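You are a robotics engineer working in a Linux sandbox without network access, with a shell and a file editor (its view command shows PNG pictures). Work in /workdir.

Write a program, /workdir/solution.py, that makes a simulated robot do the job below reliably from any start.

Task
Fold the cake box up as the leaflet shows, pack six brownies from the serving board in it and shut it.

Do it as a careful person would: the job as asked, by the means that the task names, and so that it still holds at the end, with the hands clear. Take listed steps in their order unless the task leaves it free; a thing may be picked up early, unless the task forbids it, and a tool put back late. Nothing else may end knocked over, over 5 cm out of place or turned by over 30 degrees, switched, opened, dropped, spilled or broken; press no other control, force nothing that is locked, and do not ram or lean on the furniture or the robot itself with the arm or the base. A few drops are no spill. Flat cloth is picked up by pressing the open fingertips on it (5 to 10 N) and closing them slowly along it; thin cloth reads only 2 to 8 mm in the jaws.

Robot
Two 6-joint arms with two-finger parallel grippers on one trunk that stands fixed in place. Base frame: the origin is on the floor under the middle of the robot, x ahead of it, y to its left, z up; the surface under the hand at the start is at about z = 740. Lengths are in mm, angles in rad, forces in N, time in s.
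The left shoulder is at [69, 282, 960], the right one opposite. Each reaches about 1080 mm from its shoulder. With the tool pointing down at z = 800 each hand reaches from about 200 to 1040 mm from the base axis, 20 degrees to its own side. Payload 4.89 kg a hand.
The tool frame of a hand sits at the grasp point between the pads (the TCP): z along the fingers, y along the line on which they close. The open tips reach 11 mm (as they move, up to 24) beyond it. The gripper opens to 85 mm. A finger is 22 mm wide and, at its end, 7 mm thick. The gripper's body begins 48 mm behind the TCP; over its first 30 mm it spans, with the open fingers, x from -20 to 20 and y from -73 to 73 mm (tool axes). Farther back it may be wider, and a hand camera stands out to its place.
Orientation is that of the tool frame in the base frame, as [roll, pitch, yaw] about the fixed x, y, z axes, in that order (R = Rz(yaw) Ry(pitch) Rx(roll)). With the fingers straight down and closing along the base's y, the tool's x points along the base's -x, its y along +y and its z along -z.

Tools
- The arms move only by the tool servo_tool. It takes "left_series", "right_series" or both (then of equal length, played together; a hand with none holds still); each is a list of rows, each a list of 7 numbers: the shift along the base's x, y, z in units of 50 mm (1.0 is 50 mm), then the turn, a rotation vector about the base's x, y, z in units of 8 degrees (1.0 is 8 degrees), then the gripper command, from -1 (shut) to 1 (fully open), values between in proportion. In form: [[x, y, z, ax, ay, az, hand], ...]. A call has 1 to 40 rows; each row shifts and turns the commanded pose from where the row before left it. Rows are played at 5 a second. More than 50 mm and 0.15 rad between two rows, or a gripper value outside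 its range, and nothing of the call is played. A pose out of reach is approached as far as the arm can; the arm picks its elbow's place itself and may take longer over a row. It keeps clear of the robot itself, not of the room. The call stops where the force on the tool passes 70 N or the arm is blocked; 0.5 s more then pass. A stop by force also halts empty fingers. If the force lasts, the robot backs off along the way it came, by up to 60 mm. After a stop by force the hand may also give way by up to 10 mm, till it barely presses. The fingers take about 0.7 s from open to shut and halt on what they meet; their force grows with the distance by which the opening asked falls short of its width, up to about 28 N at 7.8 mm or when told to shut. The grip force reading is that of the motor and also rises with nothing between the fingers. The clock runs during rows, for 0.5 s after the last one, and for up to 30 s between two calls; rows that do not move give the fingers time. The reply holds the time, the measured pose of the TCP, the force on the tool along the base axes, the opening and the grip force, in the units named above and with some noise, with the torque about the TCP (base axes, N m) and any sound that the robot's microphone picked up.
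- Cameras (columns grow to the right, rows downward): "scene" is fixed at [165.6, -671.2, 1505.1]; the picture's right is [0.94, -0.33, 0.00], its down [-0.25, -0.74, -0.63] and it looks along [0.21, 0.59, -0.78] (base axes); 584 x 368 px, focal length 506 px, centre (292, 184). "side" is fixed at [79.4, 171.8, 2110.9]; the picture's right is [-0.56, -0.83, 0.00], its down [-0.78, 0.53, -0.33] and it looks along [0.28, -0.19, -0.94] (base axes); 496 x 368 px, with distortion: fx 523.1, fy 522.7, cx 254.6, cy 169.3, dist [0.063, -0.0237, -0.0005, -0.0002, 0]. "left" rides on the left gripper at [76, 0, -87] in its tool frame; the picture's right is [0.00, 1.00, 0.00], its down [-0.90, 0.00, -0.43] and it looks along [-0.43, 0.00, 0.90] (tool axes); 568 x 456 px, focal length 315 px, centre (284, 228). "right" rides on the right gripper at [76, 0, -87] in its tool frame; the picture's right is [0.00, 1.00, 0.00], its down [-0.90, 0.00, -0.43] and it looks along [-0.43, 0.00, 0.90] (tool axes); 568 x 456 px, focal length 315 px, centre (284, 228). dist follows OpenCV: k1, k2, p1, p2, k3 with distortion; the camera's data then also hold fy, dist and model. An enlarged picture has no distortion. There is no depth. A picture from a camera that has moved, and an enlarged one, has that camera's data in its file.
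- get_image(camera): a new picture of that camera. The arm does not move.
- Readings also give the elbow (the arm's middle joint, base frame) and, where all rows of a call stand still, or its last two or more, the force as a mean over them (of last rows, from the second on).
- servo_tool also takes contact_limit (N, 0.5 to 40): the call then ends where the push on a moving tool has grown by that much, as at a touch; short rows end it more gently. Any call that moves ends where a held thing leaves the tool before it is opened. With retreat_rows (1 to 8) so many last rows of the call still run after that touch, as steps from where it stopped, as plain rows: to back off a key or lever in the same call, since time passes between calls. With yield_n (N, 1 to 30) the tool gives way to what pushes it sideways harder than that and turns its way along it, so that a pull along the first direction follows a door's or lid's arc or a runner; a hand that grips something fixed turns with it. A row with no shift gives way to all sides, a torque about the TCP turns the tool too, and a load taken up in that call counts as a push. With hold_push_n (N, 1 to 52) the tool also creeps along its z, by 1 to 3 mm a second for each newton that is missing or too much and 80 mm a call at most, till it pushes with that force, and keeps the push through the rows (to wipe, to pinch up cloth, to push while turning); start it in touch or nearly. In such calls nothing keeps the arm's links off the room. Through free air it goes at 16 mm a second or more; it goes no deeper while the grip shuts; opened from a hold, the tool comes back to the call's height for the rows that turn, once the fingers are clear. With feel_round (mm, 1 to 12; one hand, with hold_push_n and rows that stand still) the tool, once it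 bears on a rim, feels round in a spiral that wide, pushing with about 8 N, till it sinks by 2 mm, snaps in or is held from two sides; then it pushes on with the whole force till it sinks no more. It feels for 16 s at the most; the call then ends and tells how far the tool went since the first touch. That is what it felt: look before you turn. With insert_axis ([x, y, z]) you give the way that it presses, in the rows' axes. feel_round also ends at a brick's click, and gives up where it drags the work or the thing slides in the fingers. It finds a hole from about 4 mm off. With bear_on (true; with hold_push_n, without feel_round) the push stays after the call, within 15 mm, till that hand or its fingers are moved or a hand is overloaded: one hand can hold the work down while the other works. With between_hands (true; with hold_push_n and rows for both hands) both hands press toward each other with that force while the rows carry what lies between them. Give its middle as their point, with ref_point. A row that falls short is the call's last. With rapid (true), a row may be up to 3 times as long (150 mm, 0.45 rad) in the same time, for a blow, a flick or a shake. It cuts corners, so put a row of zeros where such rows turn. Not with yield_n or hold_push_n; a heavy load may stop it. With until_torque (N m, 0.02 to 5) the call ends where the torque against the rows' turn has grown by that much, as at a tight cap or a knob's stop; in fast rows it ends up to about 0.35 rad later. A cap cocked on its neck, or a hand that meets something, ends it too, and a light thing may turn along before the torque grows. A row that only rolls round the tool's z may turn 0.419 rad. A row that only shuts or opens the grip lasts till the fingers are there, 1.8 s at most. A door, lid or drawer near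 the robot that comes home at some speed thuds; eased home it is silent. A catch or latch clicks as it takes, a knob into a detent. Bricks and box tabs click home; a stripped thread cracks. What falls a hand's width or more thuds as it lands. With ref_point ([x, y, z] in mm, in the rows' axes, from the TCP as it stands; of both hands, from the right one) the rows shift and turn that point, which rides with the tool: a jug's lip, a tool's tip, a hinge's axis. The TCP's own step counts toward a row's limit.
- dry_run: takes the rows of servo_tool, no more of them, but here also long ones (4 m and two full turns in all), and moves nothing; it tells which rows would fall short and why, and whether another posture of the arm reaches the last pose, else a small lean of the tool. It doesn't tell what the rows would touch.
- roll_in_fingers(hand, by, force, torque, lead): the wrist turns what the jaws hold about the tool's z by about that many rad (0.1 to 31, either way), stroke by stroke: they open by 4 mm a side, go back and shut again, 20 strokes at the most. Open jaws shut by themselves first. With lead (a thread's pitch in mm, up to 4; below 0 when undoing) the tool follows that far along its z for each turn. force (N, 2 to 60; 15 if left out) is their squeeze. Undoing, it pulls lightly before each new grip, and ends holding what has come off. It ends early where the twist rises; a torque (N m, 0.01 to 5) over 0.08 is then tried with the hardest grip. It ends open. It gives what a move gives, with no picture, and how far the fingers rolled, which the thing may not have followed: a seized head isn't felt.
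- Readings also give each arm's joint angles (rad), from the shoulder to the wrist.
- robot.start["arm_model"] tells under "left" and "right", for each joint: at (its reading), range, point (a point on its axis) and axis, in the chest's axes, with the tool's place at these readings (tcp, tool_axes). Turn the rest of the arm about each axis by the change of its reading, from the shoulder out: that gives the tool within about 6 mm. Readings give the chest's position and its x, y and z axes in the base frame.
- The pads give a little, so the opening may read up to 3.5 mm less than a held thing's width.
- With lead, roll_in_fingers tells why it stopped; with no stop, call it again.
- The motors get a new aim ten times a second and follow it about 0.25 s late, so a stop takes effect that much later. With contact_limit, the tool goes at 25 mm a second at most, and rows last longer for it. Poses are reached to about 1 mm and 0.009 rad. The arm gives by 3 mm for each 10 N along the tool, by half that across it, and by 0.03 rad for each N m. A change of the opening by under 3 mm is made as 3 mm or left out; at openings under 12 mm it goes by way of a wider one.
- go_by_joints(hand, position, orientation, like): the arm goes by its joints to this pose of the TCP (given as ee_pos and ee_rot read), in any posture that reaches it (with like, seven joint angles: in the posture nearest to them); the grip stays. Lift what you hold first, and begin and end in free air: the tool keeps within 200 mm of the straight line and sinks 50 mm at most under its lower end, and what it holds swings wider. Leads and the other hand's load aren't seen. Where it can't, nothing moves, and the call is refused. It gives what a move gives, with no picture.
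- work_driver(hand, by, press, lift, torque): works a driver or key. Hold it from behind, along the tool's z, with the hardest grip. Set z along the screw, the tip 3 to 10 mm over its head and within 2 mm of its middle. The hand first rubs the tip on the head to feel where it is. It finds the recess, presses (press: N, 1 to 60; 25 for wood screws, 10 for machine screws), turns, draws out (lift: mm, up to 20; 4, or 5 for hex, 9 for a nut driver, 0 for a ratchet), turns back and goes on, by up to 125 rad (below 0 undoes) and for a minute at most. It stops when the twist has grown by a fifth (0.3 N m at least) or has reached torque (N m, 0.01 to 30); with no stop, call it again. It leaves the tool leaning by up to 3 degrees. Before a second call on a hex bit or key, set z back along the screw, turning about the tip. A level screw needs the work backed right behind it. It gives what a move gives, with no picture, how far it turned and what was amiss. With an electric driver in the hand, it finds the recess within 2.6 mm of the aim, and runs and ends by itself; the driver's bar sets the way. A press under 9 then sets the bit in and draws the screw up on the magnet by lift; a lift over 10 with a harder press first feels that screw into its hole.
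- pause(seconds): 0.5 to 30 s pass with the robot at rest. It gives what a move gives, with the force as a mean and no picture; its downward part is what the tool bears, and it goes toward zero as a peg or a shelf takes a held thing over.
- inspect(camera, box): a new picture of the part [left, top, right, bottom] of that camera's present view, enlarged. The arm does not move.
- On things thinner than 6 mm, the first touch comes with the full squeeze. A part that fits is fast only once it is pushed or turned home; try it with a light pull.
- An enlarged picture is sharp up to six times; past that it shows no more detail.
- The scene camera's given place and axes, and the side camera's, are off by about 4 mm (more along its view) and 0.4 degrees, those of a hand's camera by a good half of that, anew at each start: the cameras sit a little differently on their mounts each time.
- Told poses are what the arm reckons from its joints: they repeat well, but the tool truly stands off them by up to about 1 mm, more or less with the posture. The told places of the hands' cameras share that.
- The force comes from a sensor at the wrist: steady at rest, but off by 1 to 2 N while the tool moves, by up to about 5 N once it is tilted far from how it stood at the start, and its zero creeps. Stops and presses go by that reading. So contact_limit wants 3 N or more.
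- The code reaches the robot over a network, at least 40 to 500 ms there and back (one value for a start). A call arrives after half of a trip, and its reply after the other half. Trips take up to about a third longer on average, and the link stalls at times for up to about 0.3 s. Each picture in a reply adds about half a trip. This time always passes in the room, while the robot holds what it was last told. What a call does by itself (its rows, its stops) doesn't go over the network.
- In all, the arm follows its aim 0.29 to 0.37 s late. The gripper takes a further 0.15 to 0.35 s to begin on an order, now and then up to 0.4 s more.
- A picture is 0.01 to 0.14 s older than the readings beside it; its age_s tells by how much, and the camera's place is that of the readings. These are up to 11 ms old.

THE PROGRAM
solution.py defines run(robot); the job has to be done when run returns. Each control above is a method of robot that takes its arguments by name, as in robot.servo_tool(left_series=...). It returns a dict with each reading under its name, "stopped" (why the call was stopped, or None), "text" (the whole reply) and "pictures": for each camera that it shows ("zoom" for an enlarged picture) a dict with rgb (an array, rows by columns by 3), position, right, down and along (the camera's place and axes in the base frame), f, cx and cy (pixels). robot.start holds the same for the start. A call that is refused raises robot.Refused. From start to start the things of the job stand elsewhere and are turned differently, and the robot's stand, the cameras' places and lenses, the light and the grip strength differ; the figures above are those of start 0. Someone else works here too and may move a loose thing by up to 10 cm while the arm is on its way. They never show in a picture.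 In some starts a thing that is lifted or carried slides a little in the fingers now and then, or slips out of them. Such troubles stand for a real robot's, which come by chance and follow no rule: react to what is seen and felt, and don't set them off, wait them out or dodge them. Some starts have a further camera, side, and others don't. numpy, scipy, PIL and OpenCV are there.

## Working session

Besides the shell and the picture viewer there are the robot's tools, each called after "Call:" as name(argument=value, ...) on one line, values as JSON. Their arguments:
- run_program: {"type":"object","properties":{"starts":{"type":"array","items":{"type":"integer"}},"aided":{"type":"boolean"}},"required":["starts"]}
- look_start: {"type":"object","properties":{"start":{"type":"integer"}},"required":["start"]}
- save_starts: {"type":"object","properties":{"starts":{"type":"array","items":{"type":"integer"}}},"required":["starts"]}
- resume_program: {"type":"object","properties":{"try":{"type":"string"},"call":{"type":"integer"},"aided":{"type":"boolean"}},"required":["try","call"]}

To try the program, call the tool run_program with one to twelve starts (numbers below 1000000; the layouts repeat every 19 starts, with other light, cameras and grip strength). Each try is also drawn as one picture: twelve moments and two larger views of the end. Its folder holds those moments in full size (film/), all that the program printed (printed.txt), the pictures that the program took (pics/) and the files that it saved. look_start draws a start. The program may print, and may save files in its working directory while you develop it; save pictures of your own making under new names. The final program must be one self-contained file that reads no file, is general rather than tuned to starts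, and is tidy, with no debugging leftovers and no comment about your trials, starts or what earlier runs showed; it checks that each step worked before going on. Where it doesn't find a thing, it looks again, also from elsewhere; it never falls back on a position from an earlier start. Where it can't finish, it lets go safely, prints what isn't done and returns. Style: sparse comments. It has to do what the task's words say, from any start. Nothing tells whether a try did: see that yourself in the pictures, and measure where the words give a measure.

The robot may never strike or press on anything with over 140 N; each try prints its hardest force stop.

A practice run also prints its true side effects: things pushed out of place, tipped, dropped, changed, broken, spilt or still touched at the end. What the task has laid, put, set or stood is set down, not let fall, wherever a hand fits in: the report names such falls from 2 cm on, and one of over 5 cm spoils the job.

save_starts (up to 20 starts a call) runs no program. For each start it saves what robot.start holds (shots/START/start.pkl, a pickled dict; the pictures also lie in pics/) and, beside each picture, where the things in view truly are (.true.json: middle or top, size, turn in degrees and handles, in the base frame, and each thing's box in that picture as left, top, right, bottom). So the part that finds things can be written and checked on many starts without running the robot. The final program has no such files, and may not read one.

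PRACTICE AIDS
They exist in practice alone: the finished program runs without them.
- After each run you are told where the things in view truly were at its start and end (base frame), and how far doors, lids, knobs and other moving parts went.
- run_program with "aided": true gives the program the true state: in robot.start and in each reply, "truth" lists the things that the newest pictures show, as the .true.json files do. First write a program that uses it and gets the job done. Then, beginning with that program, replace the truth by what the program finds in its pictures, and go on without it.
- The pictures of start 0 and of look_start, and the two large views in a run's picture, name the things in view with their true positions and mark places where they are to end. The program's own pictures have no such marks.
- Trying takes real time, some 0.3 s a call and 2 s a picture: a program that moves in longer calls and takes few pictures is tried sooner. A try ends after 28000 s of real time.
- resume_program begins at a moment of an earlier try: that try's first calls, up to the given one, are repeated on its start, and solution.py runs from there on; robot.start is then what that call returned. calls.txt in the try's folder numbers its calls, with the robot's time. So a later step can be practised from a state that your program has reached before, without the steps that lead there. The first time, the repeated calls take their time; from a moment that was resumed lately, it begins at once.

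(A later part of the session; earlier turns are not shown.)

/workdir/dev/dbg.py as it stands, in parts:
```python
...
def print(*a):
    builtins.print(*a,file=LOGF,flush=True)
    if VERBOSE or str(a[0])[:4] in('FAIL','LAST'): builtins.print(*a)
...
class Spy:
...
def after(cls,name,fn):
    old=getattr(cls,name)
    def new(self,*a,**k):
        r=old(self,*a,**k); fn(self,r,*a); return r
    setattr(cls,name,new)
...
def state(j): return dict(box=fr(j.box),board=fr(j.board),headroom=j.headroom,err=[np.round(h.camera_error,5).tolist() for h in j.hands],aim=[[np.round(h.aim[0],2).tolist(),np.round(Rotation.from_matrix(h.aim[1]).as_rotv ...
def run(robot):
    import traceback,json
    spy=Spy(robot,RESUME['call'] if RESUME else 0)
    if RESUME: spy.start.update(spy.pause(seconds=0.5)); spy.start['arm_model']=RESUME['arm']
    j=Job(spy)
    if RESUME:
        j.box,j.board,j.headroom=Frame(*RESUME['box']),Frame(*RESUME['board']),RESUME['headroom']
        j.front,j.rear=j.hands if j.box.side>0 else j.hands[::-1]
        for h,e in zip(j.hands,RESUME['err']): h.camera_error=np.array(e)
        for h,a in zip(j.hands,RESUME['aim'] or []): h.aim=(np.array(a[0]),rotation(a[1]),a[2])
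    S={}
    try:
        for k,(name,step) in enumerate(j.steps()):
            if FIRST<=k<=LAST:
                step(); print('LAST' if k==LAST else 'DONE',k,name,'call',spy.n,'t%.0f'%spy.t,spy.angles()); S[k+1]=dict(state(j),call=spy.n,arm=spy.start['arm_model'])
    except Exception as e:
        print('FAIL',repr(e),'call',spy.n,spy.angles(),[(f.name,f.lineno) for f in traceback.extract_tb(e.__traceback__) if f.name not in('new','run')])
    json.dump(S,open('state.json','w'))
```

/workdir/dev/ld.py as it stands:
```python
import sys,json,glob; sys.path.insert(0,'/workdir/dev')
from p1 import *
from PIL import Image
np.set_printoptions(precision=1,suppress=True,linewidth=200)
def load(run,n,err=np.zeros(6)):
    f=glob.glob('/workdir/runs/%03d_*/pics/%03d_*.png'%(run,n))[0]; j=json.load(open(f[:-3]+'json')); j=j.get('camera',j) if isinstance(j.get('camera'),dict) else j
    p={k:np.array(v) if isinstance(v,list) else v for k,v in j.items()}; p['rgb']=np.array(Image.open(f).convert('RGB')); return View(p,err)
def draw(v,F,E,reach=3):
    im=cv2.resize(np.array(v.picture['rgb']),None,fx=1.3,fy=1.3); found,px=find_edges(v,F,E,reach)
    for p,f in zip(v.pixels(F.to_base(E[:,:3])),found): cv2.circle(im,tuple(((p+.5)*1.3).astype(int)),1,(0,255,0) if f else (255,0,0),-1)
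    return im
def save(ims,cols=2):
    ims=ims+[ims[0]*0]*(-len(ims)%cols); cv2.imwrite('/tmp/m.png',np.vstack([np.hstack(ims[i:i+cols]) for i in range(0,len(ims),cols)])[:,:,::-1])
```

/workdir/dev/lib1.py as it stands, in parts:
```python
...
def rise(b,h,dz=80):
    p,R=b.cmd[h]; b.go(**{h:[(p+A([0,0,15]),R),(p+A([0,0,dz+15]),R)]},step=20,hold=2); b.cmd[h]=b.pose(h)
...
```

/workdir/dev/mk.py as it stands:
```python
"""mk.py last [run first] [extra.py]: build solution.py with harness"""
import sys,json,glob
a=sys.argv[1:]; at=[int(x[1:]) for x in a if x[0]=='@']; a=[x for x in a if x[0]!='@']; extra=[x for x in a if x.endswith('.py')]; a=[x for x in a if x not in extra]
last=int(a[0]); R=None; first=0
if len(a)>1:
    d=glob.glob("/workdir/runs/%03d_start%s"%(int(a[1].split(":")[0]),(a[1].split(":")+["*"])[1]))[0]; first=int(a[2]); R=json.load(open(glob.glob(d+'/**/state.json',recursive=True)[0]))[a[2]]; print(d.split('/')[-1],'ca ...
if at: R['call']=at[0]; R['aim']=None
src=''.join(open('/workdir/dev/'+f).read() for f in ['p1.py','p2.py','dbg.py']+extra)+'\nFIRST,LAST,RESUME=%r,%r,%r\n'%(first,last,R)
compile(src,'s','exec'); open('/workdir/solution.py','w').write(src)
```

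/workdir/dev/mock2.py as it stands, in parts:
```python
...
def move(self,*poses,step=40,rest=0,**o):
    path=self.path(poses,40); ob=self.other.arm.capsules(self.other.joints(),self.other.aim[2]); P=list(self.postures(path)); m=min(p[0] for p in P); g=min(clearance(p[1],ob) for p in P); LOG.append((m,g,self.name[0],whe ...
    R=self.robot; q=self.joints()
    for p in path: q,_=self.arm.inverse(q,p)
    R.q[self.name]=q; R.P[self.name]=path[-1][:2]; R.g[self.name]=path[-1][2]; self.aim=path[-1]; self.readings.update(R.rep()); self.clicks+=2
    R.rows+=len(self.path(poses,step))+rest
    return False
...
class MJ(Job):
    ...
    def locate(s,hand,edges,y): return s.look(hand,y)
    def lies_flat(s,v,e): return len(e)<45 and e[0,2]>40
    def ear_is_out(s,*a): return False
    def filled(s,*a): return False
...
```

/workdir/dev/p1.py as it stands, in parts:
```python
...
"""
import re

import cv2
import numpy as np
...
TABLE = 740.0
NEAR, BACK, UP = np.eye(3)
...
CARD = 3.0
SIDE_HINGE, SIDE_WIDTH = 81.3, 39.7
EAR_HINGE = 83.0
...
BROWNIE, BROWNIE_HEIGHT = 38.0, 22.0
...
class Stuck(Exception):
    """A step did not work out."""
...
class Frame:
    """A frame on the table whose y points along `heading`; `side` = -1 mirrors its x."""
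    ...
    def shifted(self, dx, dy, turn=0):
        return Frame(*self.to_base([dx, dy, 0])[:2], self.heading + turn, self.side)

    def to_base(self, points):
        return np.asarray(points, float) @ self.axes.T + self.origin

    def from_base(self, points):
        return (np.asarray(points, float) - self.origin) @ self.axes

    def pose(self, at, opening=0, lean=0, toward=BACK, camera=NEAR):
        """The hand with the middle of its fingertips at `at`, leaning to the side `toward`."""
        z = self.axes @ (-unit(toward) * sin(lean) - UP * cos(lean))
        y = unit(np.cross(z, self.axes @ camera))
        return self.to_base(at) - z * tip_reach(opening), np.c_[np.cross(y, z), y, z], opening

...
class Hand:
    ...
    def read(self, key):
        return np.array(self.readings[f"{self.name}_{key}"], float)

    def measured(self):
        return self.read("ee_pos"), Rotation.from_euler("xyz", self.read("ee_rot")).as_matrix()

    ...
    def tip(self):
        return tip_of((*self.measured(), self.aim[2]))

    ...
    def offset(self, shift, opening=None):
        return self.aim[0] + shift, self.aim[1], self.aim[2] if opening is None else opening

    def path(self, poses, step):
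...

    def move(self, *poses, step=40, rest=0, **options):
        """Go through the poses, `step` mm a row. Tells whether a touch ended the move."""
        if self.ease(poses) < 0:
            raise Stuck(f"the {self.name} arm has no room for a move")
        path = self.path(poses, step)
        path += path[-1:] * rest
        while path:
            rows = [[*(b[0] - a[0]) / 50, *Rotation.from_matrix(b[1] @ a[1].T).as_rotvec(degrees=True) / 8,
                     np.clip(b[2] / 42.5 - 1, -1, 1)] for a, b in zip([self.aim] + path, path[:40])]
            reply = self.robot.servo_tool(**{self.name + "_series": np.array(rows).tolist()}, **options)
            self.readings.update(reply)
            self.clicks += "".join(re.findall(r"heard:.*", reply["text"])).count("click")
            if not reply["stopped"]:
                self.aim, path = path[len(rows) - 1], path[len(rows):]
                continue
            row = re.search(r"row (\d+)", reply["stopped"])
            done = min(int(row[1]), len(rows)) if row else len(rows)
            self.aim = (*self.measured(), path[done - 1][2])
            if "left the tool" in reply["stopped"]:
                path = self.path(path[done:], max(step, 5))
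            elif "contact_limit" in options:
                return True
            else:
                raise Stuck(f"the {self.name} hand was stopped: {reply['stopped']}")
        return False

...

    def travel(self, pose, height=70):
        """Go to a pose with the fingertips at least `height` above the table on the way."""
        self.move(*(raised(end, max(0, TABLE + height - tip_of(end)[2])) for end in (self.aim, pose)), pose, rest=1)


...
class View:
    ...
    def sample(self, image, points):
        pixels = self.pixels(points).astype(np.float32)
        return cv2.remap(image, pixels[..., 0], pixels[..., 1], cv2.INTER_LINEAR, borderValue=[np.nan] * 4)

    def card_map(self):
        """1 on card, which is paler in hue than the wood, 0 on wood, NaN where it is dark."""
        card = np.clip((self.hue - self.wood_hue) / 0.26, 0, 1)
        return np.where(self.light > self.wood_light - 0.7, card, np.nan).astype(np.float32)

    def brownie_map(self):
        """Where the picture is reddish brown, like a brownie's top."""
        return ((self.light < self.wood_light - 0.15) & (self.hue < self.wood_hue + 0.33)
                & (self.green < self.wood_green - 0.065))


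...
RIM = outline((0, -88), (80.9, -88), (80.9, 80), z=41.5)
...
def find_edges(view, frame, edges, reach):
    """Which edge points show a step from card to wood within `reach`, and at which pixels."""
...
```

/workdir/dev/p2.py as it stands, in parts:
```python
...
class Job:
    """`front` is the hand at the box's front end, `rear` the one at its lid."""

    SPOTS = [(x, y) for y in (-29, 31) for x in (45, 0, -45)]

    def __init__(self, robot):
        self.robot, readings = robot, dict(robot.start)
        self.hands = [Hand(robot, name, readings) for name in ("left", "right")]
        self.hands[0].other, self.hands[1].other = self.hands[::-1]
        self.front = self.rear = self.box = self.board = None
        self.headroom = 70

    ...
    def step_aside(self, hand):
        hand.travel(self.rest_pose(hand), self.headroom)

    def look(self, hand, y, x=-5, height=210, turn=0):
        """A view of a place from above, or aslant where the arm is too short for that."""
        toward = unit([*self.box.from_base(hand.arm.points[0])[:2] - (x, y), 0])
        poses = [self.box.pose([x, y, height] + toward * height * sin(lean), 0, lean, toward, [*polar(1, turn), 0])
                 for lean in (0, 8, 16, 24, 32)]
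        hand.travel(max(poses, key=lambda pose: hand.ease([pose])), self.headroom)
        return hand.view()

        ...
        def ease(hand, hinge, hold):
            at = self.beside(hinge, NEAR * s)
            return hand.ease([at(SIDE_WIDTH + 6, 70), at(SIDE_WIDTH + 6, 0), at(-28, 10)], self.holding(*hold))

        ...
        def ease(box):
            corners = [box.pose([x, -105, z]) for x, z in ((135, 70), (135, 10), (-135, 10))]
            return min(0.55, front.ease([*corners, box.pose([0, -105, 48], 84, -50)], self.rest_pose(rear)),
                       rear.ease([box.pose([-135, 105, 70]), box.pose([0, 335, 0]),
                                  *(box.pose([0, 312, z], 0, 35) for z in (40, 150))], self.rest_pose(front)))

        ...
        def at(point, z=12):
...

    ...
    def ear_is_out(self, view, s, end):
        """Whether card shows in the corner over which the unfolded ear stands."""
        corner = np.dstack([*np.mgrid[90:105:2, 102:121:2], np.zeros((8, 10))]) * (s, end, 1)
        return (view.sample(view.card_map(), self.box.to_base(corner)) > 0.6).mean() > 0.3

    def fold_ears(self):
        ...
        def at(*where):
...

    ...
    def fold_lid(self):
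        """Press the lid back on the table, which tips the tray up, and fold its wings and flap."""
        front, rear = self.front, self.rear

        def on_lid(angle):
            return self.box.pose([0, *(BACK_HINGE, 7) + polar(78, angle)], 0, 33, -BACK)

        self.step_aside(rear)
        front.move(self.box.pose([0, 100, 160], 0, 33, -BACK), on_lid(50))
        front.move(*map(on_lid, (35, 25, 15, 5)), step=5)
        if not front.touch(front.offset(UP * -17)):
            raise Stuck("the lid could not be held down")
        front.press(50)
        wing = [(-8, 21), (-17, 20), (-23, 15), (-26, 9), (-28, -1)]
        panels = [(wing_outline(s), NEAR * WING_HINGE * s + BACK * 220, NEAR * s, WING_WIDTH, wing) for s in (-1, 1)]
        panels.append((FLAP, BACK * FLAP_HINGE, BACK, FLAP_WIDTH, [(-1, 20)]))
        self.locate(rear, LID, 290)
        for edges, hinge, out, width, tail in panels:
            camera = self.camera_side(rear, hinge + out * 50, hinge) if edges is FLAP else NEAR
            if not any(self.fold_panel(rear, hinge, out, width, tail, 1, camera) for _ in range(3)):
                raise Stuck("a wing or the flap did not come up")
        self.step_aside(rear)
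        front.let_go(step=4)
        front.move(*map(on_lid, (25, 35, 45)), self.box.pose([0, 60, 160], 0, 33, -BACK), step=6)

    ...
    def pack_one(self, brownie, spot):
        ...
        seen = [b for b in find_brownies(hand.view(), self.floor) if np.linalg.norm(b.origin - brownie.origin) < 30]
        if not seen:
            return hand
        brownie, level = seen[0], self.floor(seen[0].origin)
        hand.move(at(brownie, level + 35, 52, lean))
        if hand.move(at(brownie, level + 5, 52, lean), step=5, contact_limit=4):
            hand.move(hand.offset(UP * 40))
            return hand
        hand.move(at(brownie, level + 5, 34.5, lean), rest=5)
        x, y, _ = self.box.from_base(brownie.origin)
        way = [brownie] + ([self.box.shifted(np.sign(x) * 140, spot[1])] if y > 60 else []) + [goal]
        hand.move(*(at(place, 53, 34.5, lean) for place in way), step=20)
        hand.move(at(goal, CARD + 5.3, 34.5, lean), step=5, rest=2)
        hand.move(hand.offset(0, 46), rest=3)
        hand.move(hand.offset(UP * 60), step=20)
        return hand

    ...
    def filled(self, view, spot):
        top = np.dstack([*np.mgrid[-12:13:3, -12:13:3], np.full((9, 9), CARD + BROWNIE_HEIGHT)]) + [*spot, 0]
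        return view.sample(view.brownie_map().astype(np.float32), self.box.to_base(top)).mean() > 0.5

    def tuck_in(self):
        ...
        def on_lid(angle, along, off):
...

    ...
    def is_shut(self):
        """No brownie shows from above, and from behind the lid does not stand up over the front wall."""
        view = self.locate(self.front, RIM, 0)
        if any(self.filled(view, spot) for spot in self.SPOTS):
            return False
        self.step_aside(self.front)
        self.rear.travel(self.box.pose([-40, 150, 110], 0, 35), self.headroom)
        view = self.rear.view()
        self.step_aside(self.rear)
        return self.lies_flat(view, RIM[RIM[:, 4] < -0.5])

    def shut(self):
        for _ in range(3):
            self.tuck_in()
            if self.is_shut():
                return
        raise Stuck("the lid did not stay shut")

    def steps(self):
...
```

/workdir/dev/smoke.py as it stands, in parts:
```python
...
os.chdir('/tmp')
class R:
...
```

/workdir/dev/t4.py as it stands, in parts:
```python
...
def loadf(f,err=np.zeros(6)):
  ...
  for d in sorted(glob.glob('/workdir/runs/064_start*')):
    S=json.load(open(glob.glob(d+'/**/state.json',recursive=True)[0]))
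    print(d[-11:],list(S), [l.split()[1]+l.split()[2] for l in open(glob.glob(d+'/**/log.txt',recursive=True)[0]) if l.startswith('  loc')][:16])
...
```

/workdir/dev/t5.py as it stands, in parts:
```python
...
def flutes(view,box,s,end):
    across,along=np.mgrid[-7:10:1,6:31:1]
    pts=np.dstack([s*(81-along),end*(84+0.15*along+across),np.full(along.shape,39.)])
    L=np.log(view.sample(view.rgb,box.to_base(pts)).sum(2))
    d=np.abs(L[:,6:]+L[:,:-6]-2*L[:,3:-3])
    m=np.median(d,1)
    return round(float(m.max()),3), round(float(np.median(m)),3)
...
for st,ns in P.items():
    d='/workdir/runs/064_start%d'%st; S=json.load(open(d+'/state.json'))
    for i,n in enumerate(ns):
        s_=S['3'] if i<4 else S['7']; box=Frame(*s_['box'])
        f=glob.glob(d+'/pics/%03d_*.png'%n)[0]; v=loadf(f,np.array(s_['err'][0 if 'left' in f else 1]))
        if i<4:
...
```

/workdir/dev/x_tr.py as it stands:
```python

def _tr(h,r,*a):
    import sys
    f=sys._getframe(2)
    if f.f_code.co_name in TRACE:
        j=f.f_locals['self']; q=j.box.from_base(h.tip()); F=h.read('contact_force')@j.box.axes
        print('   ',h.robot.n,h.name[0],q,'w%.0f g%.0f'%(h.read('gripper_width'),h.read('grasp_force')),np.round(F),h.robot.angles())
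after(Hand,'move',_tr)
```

```bash
cd /workdir/dev; sed -i 's/np.mgrid\[-7:10:1,6:31:1\]/np.mgrid[-2:7:1,6:31:1]/' t5.py; python t5.py | grep -v rear; sed -i 's/m=np.median(d,1)/m=np.median(d,1) if 0 else np.abs(np.fft.rfft((L-L.mean(1,keepdims=True))*np.hanning(25),64,1))[:,8:16].max(1)\/6/' t5.py; python t5.py | grep -v rear
```

```text
0 111 out    [(0.053, 0.045), (0.056, 0.041)]
0 121 folded [(1.156, 0.046), (1.399, 0.069)]
0 130 out    [(0.035, 0.021), (0.131, 0.077)]
0 144 folded [(0.476, 0.048), (0.263, 0.076)]
1 123 out    [(0.043, 0.038), (0.086, 0.045)]
1 132 folded [(0.524, 0.078), (0.516, 0.081)]
1 142 out    [(0.033, 0.026), (0.229, 0.084)]
1 156 folded [(0.471, 0.034), (0.274, 0.07)]
2 113 out    [(0.041, 0.028), (0.059, 0.042)]
2 122 folded [(1.141, 0.075), (0.733, 0.09)]
2 132 out    [(0.031, 0.016), (0.059, 0.032)]
2 146 folded [(0.52, 0.015), (0.55, 0.055)]
3 111 out    [(0.042, 0.039), (0.102, 0.072)]
3 120 folded [(2.26, 0.091), (1.926, 0.129)]
3 130 out    [(0.041, 0.027), (0.089, 0.055)]
3 144 folded [(0.924, 0.041), (1.021, 0.085)]
0 111 out    [(0.039, 0.031), (0.181, 0.077)]
0 121 folded [(0.497, 0.019), (0.587, 0.057)]
0 130 out    [(0.014, 0.009), (0.107, 0.084)]
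0 144 folded [(0.224, 0.017), (0.113, 0.059)]
1 123 out    [(0.022, 0.015), (0.096, 0.044)]
1 132 folded [(0.29, 0.054), (0.156, 0.05)]
1 142 out    [(0.014, 0.009), (0.201, 0.152)]
1 156 folded [(0.197, 0.014), (0.124, 0.043)]
2 113 out    [(0.031, 0.026), (0.054, 0.035)]
2 122 folded [(0.511, 0.028), (0.312, 0.047)]
2 132 out    [(0.016, 0.009), (0.06, 0.049)]
2 146 folded [(0.231, 0.006), (0.201, 0.035)]
3 111 out    [(0.019, 0.011), (0.096, 0.042)]
3 120 folded [(0.87, 0.038), (0.747, 0.096)]
3 130 out    [(0.027, 0.014), (0.072, 0.054)]
3 144 folded [(0.362, 0.016), (0.349, 0.073)]
```

```bash
cd /workdir/dev; cp p2.py p2_064.py; cp p1.py p1_064.py; python - <<'E'
s=open('p2.py').read()
def rep(a,b):
    global s
    assert s.count(a)==1,a
    s=s.replace(a,b)
rep('''        """Whether card shows in the corner over which the unfolded ear stands."""
        corner = np.dstack([*np.mgrid[90:105:2, 102:121:2], np.zeros((8, 10))]) * (s, end, 1)
        return (view.sample(view.card_map(), self.box.to_base(corner)) > 0.6).mean() > 0.3
''','''        """Card shows in the corner over which the unfolded ear stands, or no fluted edge where it is to be."""
        corner = self.box.patch(s * np.arange(90, 105, 2), end * np.arange(102, 121, 2), 0)
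        lines = self.box.patch(s * np.arange(50, 75), end * np.arange(83, 94), 39)
        light = np.log(view.sample(view.rgb, lines).sum(2))
        flutes = np.median(np.abs(light[:, 6:] + light[:, :-6] - 2 * light[:, 3:-3]), 1).max()
        return (view.sample(view.card_map(), corner) > 0.6).mean() > 0.3 or flutes < 0.1
''')
rep('''        hand.move(at(brownie, level + 5, 34.5, lean), rest=5)
        x, y, _ = self.box.from_base(brownie.origin)
        way = [brownie] + ([self.box.shifted(np.sign(x) * 140, spot[1])] if y > 60 else []) + [goal]
        hand.move(*(at(place, 53, 34.5, lean) for place in way), step=20)
        hand.move(at(goal, CARD + 5.3, 34.5, lean), step=5, rest=2)
''','''        # Cake dents easily: close in small steps, and only till the fingers bear on it.
        hand.move(*(at(brownie, level + 5, opening, lean) for opening in (46, 42, 38, 34.5)), rest=4)
        while hand.read("grasp_force") < 0.6 and hand.aim[2] > 26:
            hand.move(hand.offset(0, hand.aim[2] - 3.1), rest=4)
        opening = hand.aim[2]
        x, y, _ = self.box.from_base(brownie.origin)
        way = [brownie] + ([self.box.shifted(np.sign(x) * 140, spot[1])] if y > 60 else []) + [goal]
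        hand.move(*(at(place, 53, opening, lean) for place in way), step=20, rest=1)
        hand.move(at(goal, CARD + 5.3, opening, lean), step=3, rest=2, contact_limit=4)
''')
rep('''        top = np.dstack([*np.mgrid[-12:13:3, -12:13:3], np.full((9, 9), CARD + BROWNIE_HEIGHT)]) + [*spot, 0]
        return view.sample(view.brownie_map().astype(np.float32), self.box.to_base(top)).mean() > 0.5
''','''        top = self.box.patch(*np.add.outer(spot, np.arange(-12, 13, 3)), CARD + BROWNIE_HEIGHT)
        return view.sample(view.brownie_map().astype(np.float32), top).mean() > 0.5
''')
rep('''        """No brownie shows from above, and from behind the lid does not stand up over the front wall."""
        view = self.locate(self.front, RIM, 0)
''','''        """No brownie shows from above, and from behind the lid is seen to end short of the front wall."""
        view = self.look(self.front, 0)
''')
rep('''        return self.lies_flat(view, RIM[RIM[:, 4] < -0.5])
''','''        lines = self.box.patch(np.arange(-70, 71, 4), np.arange(-92, -65), 43)
        profile = np.median(np.log(view.sample(view.rgb, lines)), 1)
        return np.abs(profile[3:] - profile[:-3]).max() > 0.18
''')
rep('''            if self.is_shut():
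                return
''','''            if self.is_shut():
                return
            self.locate(self.front, RIM, 0)
''')
rep('''        self.step_aside(rear)
        front.move(self.box.pose([0, 100, 160], 0, 33, -BACK), on_lid(50))
''','''        self.step_aside(rear)
        self.locate(front, RIM, 0)
        front.move(self.box.pose([0, 100, 160], 0, 33, -BACK), on_lid(50))
''')
rep("for x in (45, 0, -45)]","for x in (46, 0, -46)]")
s+='''

def run(robot):
    job = Job(robot)
    steps = job.steps()
    for done, (_, step) in enumerate(steps):
        try:
            step()
        except (Stuck, robot.Refused) as trouble:
            for hand in job.hands:
                with suppress(Stuck, robot.Refused):
                    hand.withdraw()
            print(f"Stopped, as {trouble}. Not done: {', '.join(name for name, _ in steps[done:])}.")
            return
    print("The box is folded, packed with six brownies and shut.")
'''
open('p2.py','w').write(s)
s=open('p1.py').read()
rep("import re\n","import re\nfrom contextlib import suppress\n")
rep('''    def pose(self, at, opening=0''','''    def patch(self, xs, ys, z):
        """A level grid of points in the base frame, with one row for each y."""
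        return self.to_base(np.dstack([*np.meshgrid(xs, ys), np.full((len(ys), len(xs)), z)]))

    def pose(self, at, opening=0''')
rep('''    def move(self, *poses, step=40, rest=0, **options):
        """Go through the poses, `step` mm a row. Tells whether a touch ended the move."""
        if self.ease(poses) < 0:
            raise Stuck(f"the {self.name} arm has no room for a move")
        path''','''    def move(self, *poses, **options):
        if self.ease(poses) < 0:
            raise Stuck(f"the {self.name} arm has no room for a move")
        return self.play(*poses, **options)

    def play(self, *poses, step=40, rest=0, **options):
        """Go through the poses, `step` mm a row. Tells whether a touch ended the move."""
        path''')
rep('''    def travel(self, pose, height=70):''','''    def withdraw(self):
        """Set down a brownie, if one is held, let go and rise."""
        self.aim = (*self.measured(), self.aim[2])
        if 24 < self.aim[2] < 35 and self.read("grasp_force") > 0.6:
            self.play(self.offset(UP * (TABLE + 3 - self.tip()[2])), step=3, contact_limit=4)
        self.play(self.offset(0, min(85, self.aim[2] + 12)), rest=3)
        self.play(self.offset(UP * max(0, TABLE + 220 - self.tip()[2])), step=10)

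    def travel(self, pose, height=70):''')
open('p1.py','w').write(s)
E
cat > x_roll.py <<'E'
TRACE=['roll_front','crease_front','pack_one','tuck_in']
_e=Job.ear_is_out
def _eo(s,view,sg,end):
    corner = s.box.patch(sg * np.arange(90, 105, 2), end * np.arange(102, 121, 2), 0)
    lines = s.box.patch(sg * np.arange(50, 75), end * np.arange(83, 94), 39)
    light = np.log(view.sample(view.rgb, lines).sum(2))
    flutes = np.median(np.abs(light[:, 6:] + light[:, :-6] - 2 * light[:, 3:-3]), 1).max()
    print('  earcheck',sg,end,'%.2f %.2f'%((view.sample(view.card_map(), corner) > 0.6).mean(),flutes))
    return _e(s,view,sg,end)
Job.ear_is_out=_eo
_h=Job.hold_and_locate
def _hl(s,hand,edges,*a):
    _h(s,hand,edges,*a)
    if len(a)==4 and a[3] in(25,40):
        for sg in(1,-1): s.ear_is_out(s._view,sg,-1 if hand is s.rear else 1)
Job.hold_and_locate=_hl
after(Job,'locate',lambda j,r,*a:setattr(j,'_view',r))
after(Hand,'view',lambda h,r,*a:setattr(Job,'_last',r))
def _shut(s,r):
    lines = s.box.patch(np.arange(-70, 71, 4), np.arange(-92, -65), 43)
    profile = np.median(np.log(s._last.sample(s._last.rgb, lines)), 1)
    print('  shut?',r,'%.2f'%np.abs(profile[3:] - profile[:-3]).max())
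after(Job,'is_shut',_shut)
_lf=Job.lies_flat
def _lf2(s,view,edges):
    print('  flat? %.2f'%find_edges(view, s.box, edges, 2)[0].mean()); return _lf(s,view,edges)
Job.lies_flat=_lf2
_n=Spy.note
def _note(s,r):
    old=s.__dict__.get('allb'); _n(s,r)
    b=s.now.get('cake box')
    if b and r.get('truth'):
        c=np.array(b['centre'][:2])
        if old is not None and np.linalg.norm(c-old)>12: print('  boxmove',s.n,old,c)
        s.allb=c
    for line in r.get('text','').split('\n'):
        if 'someone' in line.lower() or 'slip' in line.lower(): print('  TEXT',s.n,line[:150])
Spy.note=_note
E
sed -i "s/'w%.0f g%.0f'/'w%.1f g%.1f'/" x_tr.py
python - <<'E'
import sys; sys.path.insert(0,'/workdir/dev')
from t4 import *
P={0:(111,121,130,144,354,358),1:(123,132,142,156,364,367),2:(113,122,132,146,364,367),3:(111,120,130,144,471,474)}
def fl(view,box,s,end):
    lines = box.patch(s * np.arange(50, 75), end * np.arange(83, 94), 39)
    light = np.log(view.sample(view.rgb, lines).sum(2))
    return round(float(np.median(np.abs(light[:, 6:] + light[:, :-6] - 2 * light[:, 3:-3]), 1).max()),2)
for st,ns in P.items():
    d='/workdir/runs/064_start%d'%st; S=json.load(open(d+'/state.json'))
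    for i,n in enumerate(ns[:4]):
        s_=S['3']; box=Frame(*s_['box'])
        f=glob.glob(d+'/pics/%03d_*.png'%n)[0]; v=loadf(f,np.array(s_['err'][0 if 'left' in f else 1]))
        print(st,n,'folded' if i%2 else 'out   ',[fl(v,box,s,1 if i<2 else -1) for s in (1,-1)],end=' | ')
    print()
E
cat mock2.py | head -60; cat m3.py
```

```text
0 111 out    [0.04, 0.07] | 0 121 folded [0.44, 0.9] | 0 130 out    [0.03, 0.11] | 0 144 folded [0.31, 0.22] | 
1 123 out    [0.04, 0.08] | 1 132 folded [0.37, 0.27] | 1 142 out    [0.04, 0.22] | 1 156 folded [0.36, 0.19] | 
2 113 out    [0.03, 0.05] | 2 122 folded [0.57, 0.37] | 2 132 out    [0.03, 0.05] | 2 146 folded [0.37, 0.24] | 
3 111 out    [0.05, 0.11] | 3 120 folded [1.23, 0.76] | 3 130 out    [0.04, 0.09] | 3 144 folded [0.71, 0.39] | 
"""kinematic mock: python mock2.py starts Ys"""
import sys,pickle,traceback,numpy as np
exec(open('/workdir/dev/p1.py').read()+open('/workdir/dev/p2.py').read())
sys.path.insert(0,'/workdir/dev'); from top import truth
A=np.array
class Mock:
    class Refused(Exception): pass
    def __init__(s,n):
        s.start=pickle.load(open(f'/workdir/shots/{n}/start.pkl','rb')); s.T=truth(n); s.rows=0; s.calls=0
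        s.arm={h:Arm(s.start['arm_model'][h],s.start['chest position']) for h in ('left','right')}
        s.q={h:A(s.start[h+'_joint angles'])[Arm.JOINTS] for h in s.arm}; s.g={h:85 for h in s.arm}
        s.P={h:(A(s.start[h+'_ee_pos']),Rotation.from_euler('xyz',s.start[h+'_ee_rot']).as_matrix()) for h in s.arm}; s.k=0
    def rep(s):
        r={'stopped':None,'text':'heard: click, click'}; s.calls+=1
        for h in s.arm:
            r[h+'_ee_pos']=s.P[h][0]; r[h+'_ee_rot']=Rotation.from_matrix(s.P[h][1]).as_euler('xyz'); r[h+'_gripper_width']=s.g[h]+2; r[h+'_grasp_force']=0
            r[h+'_joint angles']=np.insert(s.q[h],2,0); r[h+'_mean force']=[0,0,0]
        return r
    def servo_tool(s,**k):
        for h in s.arm:
            for r in k.get(h+'_series',[]):
                assert np.linalg.norm(r[:3])<=1.0001 and np.linalg.norm(r[3:6])*8<8.6
                s.P[h]=(s.P[h][0]+A(r[:3])*50,Rotation.from_rotvec(np.radians(8)*A(r[3:6])).as_matrix()@s.P[h][1]); s.g[h]=(r[6]+1)*42.5
                s.q[h],e=s.arm[h].inverse(s.q[h],s.P[h]); s.rows+=1
            if 'hold_push_n' in k and h+'_series' in k: s.deep=h
        return s.rep()
    def pause(s,**k): return s.rep()
LOG=[]
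def where():
    return '/'.join('%s:%d'%(f.name,f.lineno-OFF) for f in traceback.extract_stack() if f.filename=='<string>' and f.name not in('move','travel','<module>','<genexpr>'))
OFF=open('/workdir/dev/p1.py').read().count('\n')
_move=Hand.move
def move(self,*poses,step=40,rest=0,**o):
    path=self.path(poses,40); ob=self.other.arm.capsules(self.other.joints(),self.other.aim[2]); P=list(self.postures(path)); m=min(p[0] for p in P); g=min(clearance(p[1],ob) for p in P); LOG.append((m,g,self.name[0],where()))
    R=self.robot; q=self.joints()
    for p in path: q,_=self.arm.inverse(q,p)
    R.q[self.name]=q; R.P[self.name]=path[-1][:2]; R.g[self.name]=path[-1][2]; self.aim=path[-1]; self.readings.update(R.rep()); self.clicks+=2
    R.rows+=len(self.path(poses,step))+rest
    return False
Hand.move=move
def touch(self,pose): self.move(raised(pose,5)); return True
Hand.touch=touch
Hand.force=lambda s:np.zeros(3)
Hand.view=lambda s:None
class MJ(Job):
    def survey(s):
        b=s.robot.T['cake box']; s.br=[Frame(*o['centre'][:2],o['yaw']) for o in s.robot.T.values() if o['name']=='brownie']
        blank=Frame(*b['centre'][:2],b['yaw']+90); row=A([f.origin for f in s.br])
        side=-np.sign(blank.from_base(row.mean(0))[0]); s.box=Frame(*blank.origin[:2],blank.heading,side)
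        s.front,s.rear=s.hands if side>0 else s.hands[::-1]
        middle=row.mean(0); heading=bearing(np.linalg.svd(row-middle)[2][0])
        s.board=Frame(*middle[:2],s.box.heading+wrap(heading-s.box.heading,180),side)
        if getattr(s,'jit',None) is not None: s.box=s.box.shifted(*s.jit)
        s.mock_calibrate()
    def mock_calibrate(s):
        for hand in s.hands: hand.travel(s.rest_pose(hand),300)
        for hand,y in ((s.rear,110),(s.front,30)):
            s.step_aside(hand.other)
            for t in (0,45,-45): s.look(hand,y,turn=t)
    def locate(s,hand,edges,y): return s.look(hand,y)
from mock2 import *
import mock2
for n in eval(sys.argv[1]):
    for Y in eval(sys.argv[2]):
        J=trial(n,Y); best={}
        for m,g,h,w in LOG:
            if m<0.25 or g<7:
                k=w.split('/')[0].split(':')[0][:9]+':'+w.split('/')[-1]+h; o=best.get(k,(9,999)); best[k]=(min(o[0],m),min(o[1],g))
        print(n,'Y%.0f'%J.board.from_base(J.box.origin)[1],'; '.join('%s%s%s'%(k,' m%.2f'%v[0] if v[0]<.25 else '',' g%.0f'%v[1] if v[1]<7 else '') for k,v in sorted(best.items(),key=lambda kv:min(kv[1][0],kv[1][1]/100))[:4]),flush=True)
```

```bash
cd /workdir/dev; python - <<'E'
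import sys; sys.path.insert(0,'/workdir/dev')
from t4 import *
P={0:(111,121,130,144,354,358),1:(123,132,142,156,364,367),2:(113,122,132,146,364,367),3:(111,120,130,144,471,474)}
def fl(view,box,s,end):
    lines = box.patch(s * np.arange(54, 75), end * np.arange(83, 94), 39)
    light = np.log(view.sample(view.rgb, lines).sum(2))
    return round(float(np.abs(light[:, 6:] + light[:, :-6] - 2 * light[:, 3:-3]).mean(1).max()),2)
for st,ns in P.items():
    d='/workdir/runs/064_start%d'%st; S=json.load(open(d+'/state.json'))
    for i,n in enumerate(ns[:4]):
        s_=S['3']; box=Frame(*s_['box'])
        f=glob.glob(d+'/pics/%03d_*.png'%n)[0]; v=loadf(f,np.array(s_['err'][0 if 'left' in f else 1]))
        print(st,n,'folded' if i%2 else 'out   ',[fl(v,box,s,1 if i<2 else -1) for s in (1,-1)],end=' | ')
    print()
E
sed -n 60,100p mock2.py
```

```text
0 111 out    [0.12, 0.37] | 0 121 folded [0.88, 1.05] | 0 130 out    [0.04, 0.21] | 0 144 folded [0.43, 0.24] | 
1 123 out    [0.05, 0.24] | 1 132 folded [0.42, 0.42] | 1 142 out    [0.04, 0.44] | 1 156 folded [0.42, 0.23] | 
2 113 out    [0.1, 0.11] | 2 122 folded [0.75, 0.41] | 2 132 out    [0.03, 0.18] | 2 146 folded [0.42, 0.3] | 
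3 111 out    [0.06, 0.2] | 3 120 folded [1.43, 1.07] | 3 130 out    [0.04, 0.15] | 3 144 folded [0.73, 0.58] | 
    def locate(s,hand,edges,y): return s.look(hand,y)
    def lies_flat(s,v,e): return len(e)<45 and e[0,2]>40
    def ear_is_out(s,*a): return False
    def filled(s,*a): return False
    def fold_panel(s,*a,**k):
        f=[np.zeros(3),s.box.axes@a[2]*5]; Hand.force=lambda h:f.pop(0); r=Job.fold_panel(s,*a,**k); return r
    def fold_back_wall(s):
        f=[np.zeros(3),UP*5]; Hand.force=lambda h:f.pop(0); Job.fold_back_wall(s)
    def pack(s):
        global find_brownies
        hand=s.front; s.locate(hand,RIM,0); s.loose_brownies=lambda v:[1]; s.seek_brownies()
        for b,spot in zip(sorted(s.br,key=lambda b:s.box.from_base(b.origin)[1]),s.SPOTS):
            find_brownies=lambda *a:[b]; hand=s.pack_one(b,spot); s.locate(hand,RIM,0)
def trial(n,Y,first=0,last=9,jit=None):
    LOG.clear(); R=Mock(n); J=MJ(R); J.Y=Y; J.jit=jit
    for k,(name,step) in enumerate(J.steps()):
        if k<=last: step()
    return J
if __name__=='__main__':
    for n in eval(sys.argv[1]):
        for Y in eval(sys.argv[2]):
            J=trial(n,Y); a=min(LOG,key=lambda l:l[0]); b=min(LOG,key=lambda l:l[1])
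            print(n,Y,'side %d hd %.0f'%(J.box.side,J.box.heading),'m %.2f %s %s'%(a[0],*a[2:]),'| g %.0f %s %s'%b[1:],J.robot.rows,J.robot.calls,flush=True)
```

```bash
cd /workdir/dev; python - <<'E'
s=open('p2.py').read()
def rep(a,b):
    global s
    assert s.count(a)==1,a
    s=s.replace(a,b)
rep('''        lines = self.box.patch(s * np.arange(50, 75), end * np.arange(83, 94), 39)
        light = np.log(view.sample(view.rgb, lines).sum(2))
''','''        ear = self.box.shifted(s * SIDE_HINGE, end * EAR_HINGE, -8.5 * s * end * self.box.side)
        light = np.log(view.sample(view.rgb, ear.patch(-s * np.arange(6, 31), end * np.arange(-1, 8), 39)).sum(2))
''')
rep("flutes < 0.1\n","flutes < 0.09\n")
open('p2.py','w').write(s)
s=open('x_roll.py').read()
rep('''    lines = s.box.patch(sg * np.arange(50, 75), end * np.arange(83, 94), 39)
''','''    lines = s.box.shifted(sg * SIDE_HINGE, end * EAR_HINGE, -8.5 * sg * end * s.box.side).patch(-sg * np.arange(6, 31), end * np.arange(-1, 8), 39)
''')
open('x_roll.py','w').write(s)
s=open('mock2.py').read()
rep("    def filled(s,*a): return False\n","    def filled(s,*a): return False\n    def is_shut(s):\n        s.look(s.front,0); s.step_aside(s.front); s.rear.travel(s.box.pose([-40, 150, 110], 0, 35), s.headroom); s.step_aside(s.rear); return True\n")
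rep("_grasp_force']=0","_grasp_force']=2")
open('mock2.py','w').write(s)
E
python m3.py "range(0,4)" "[0]"; python mk.py 7 x_tr.py x_roll.py; python smoke.py
```

```text
0 Y-50 fold_lid:fold_panel:148r m0.17; shut:tuck_in:517r m0.12; shut:tuck_in:516r m0.12; roll_fron:roll_front:337l m0.16
1 Y-0 
2 Y-30 shut:tuck_in:516r m0.22
3 Y-110 shut:tuck_in:516r m0.23
FAIL Refused('smoke end') call 12  [('survey', 563), ('calibrate', 569), ('locate', 531), ('scene', 506), ('f', 1082), ('f', 12)]
smoke ok
```

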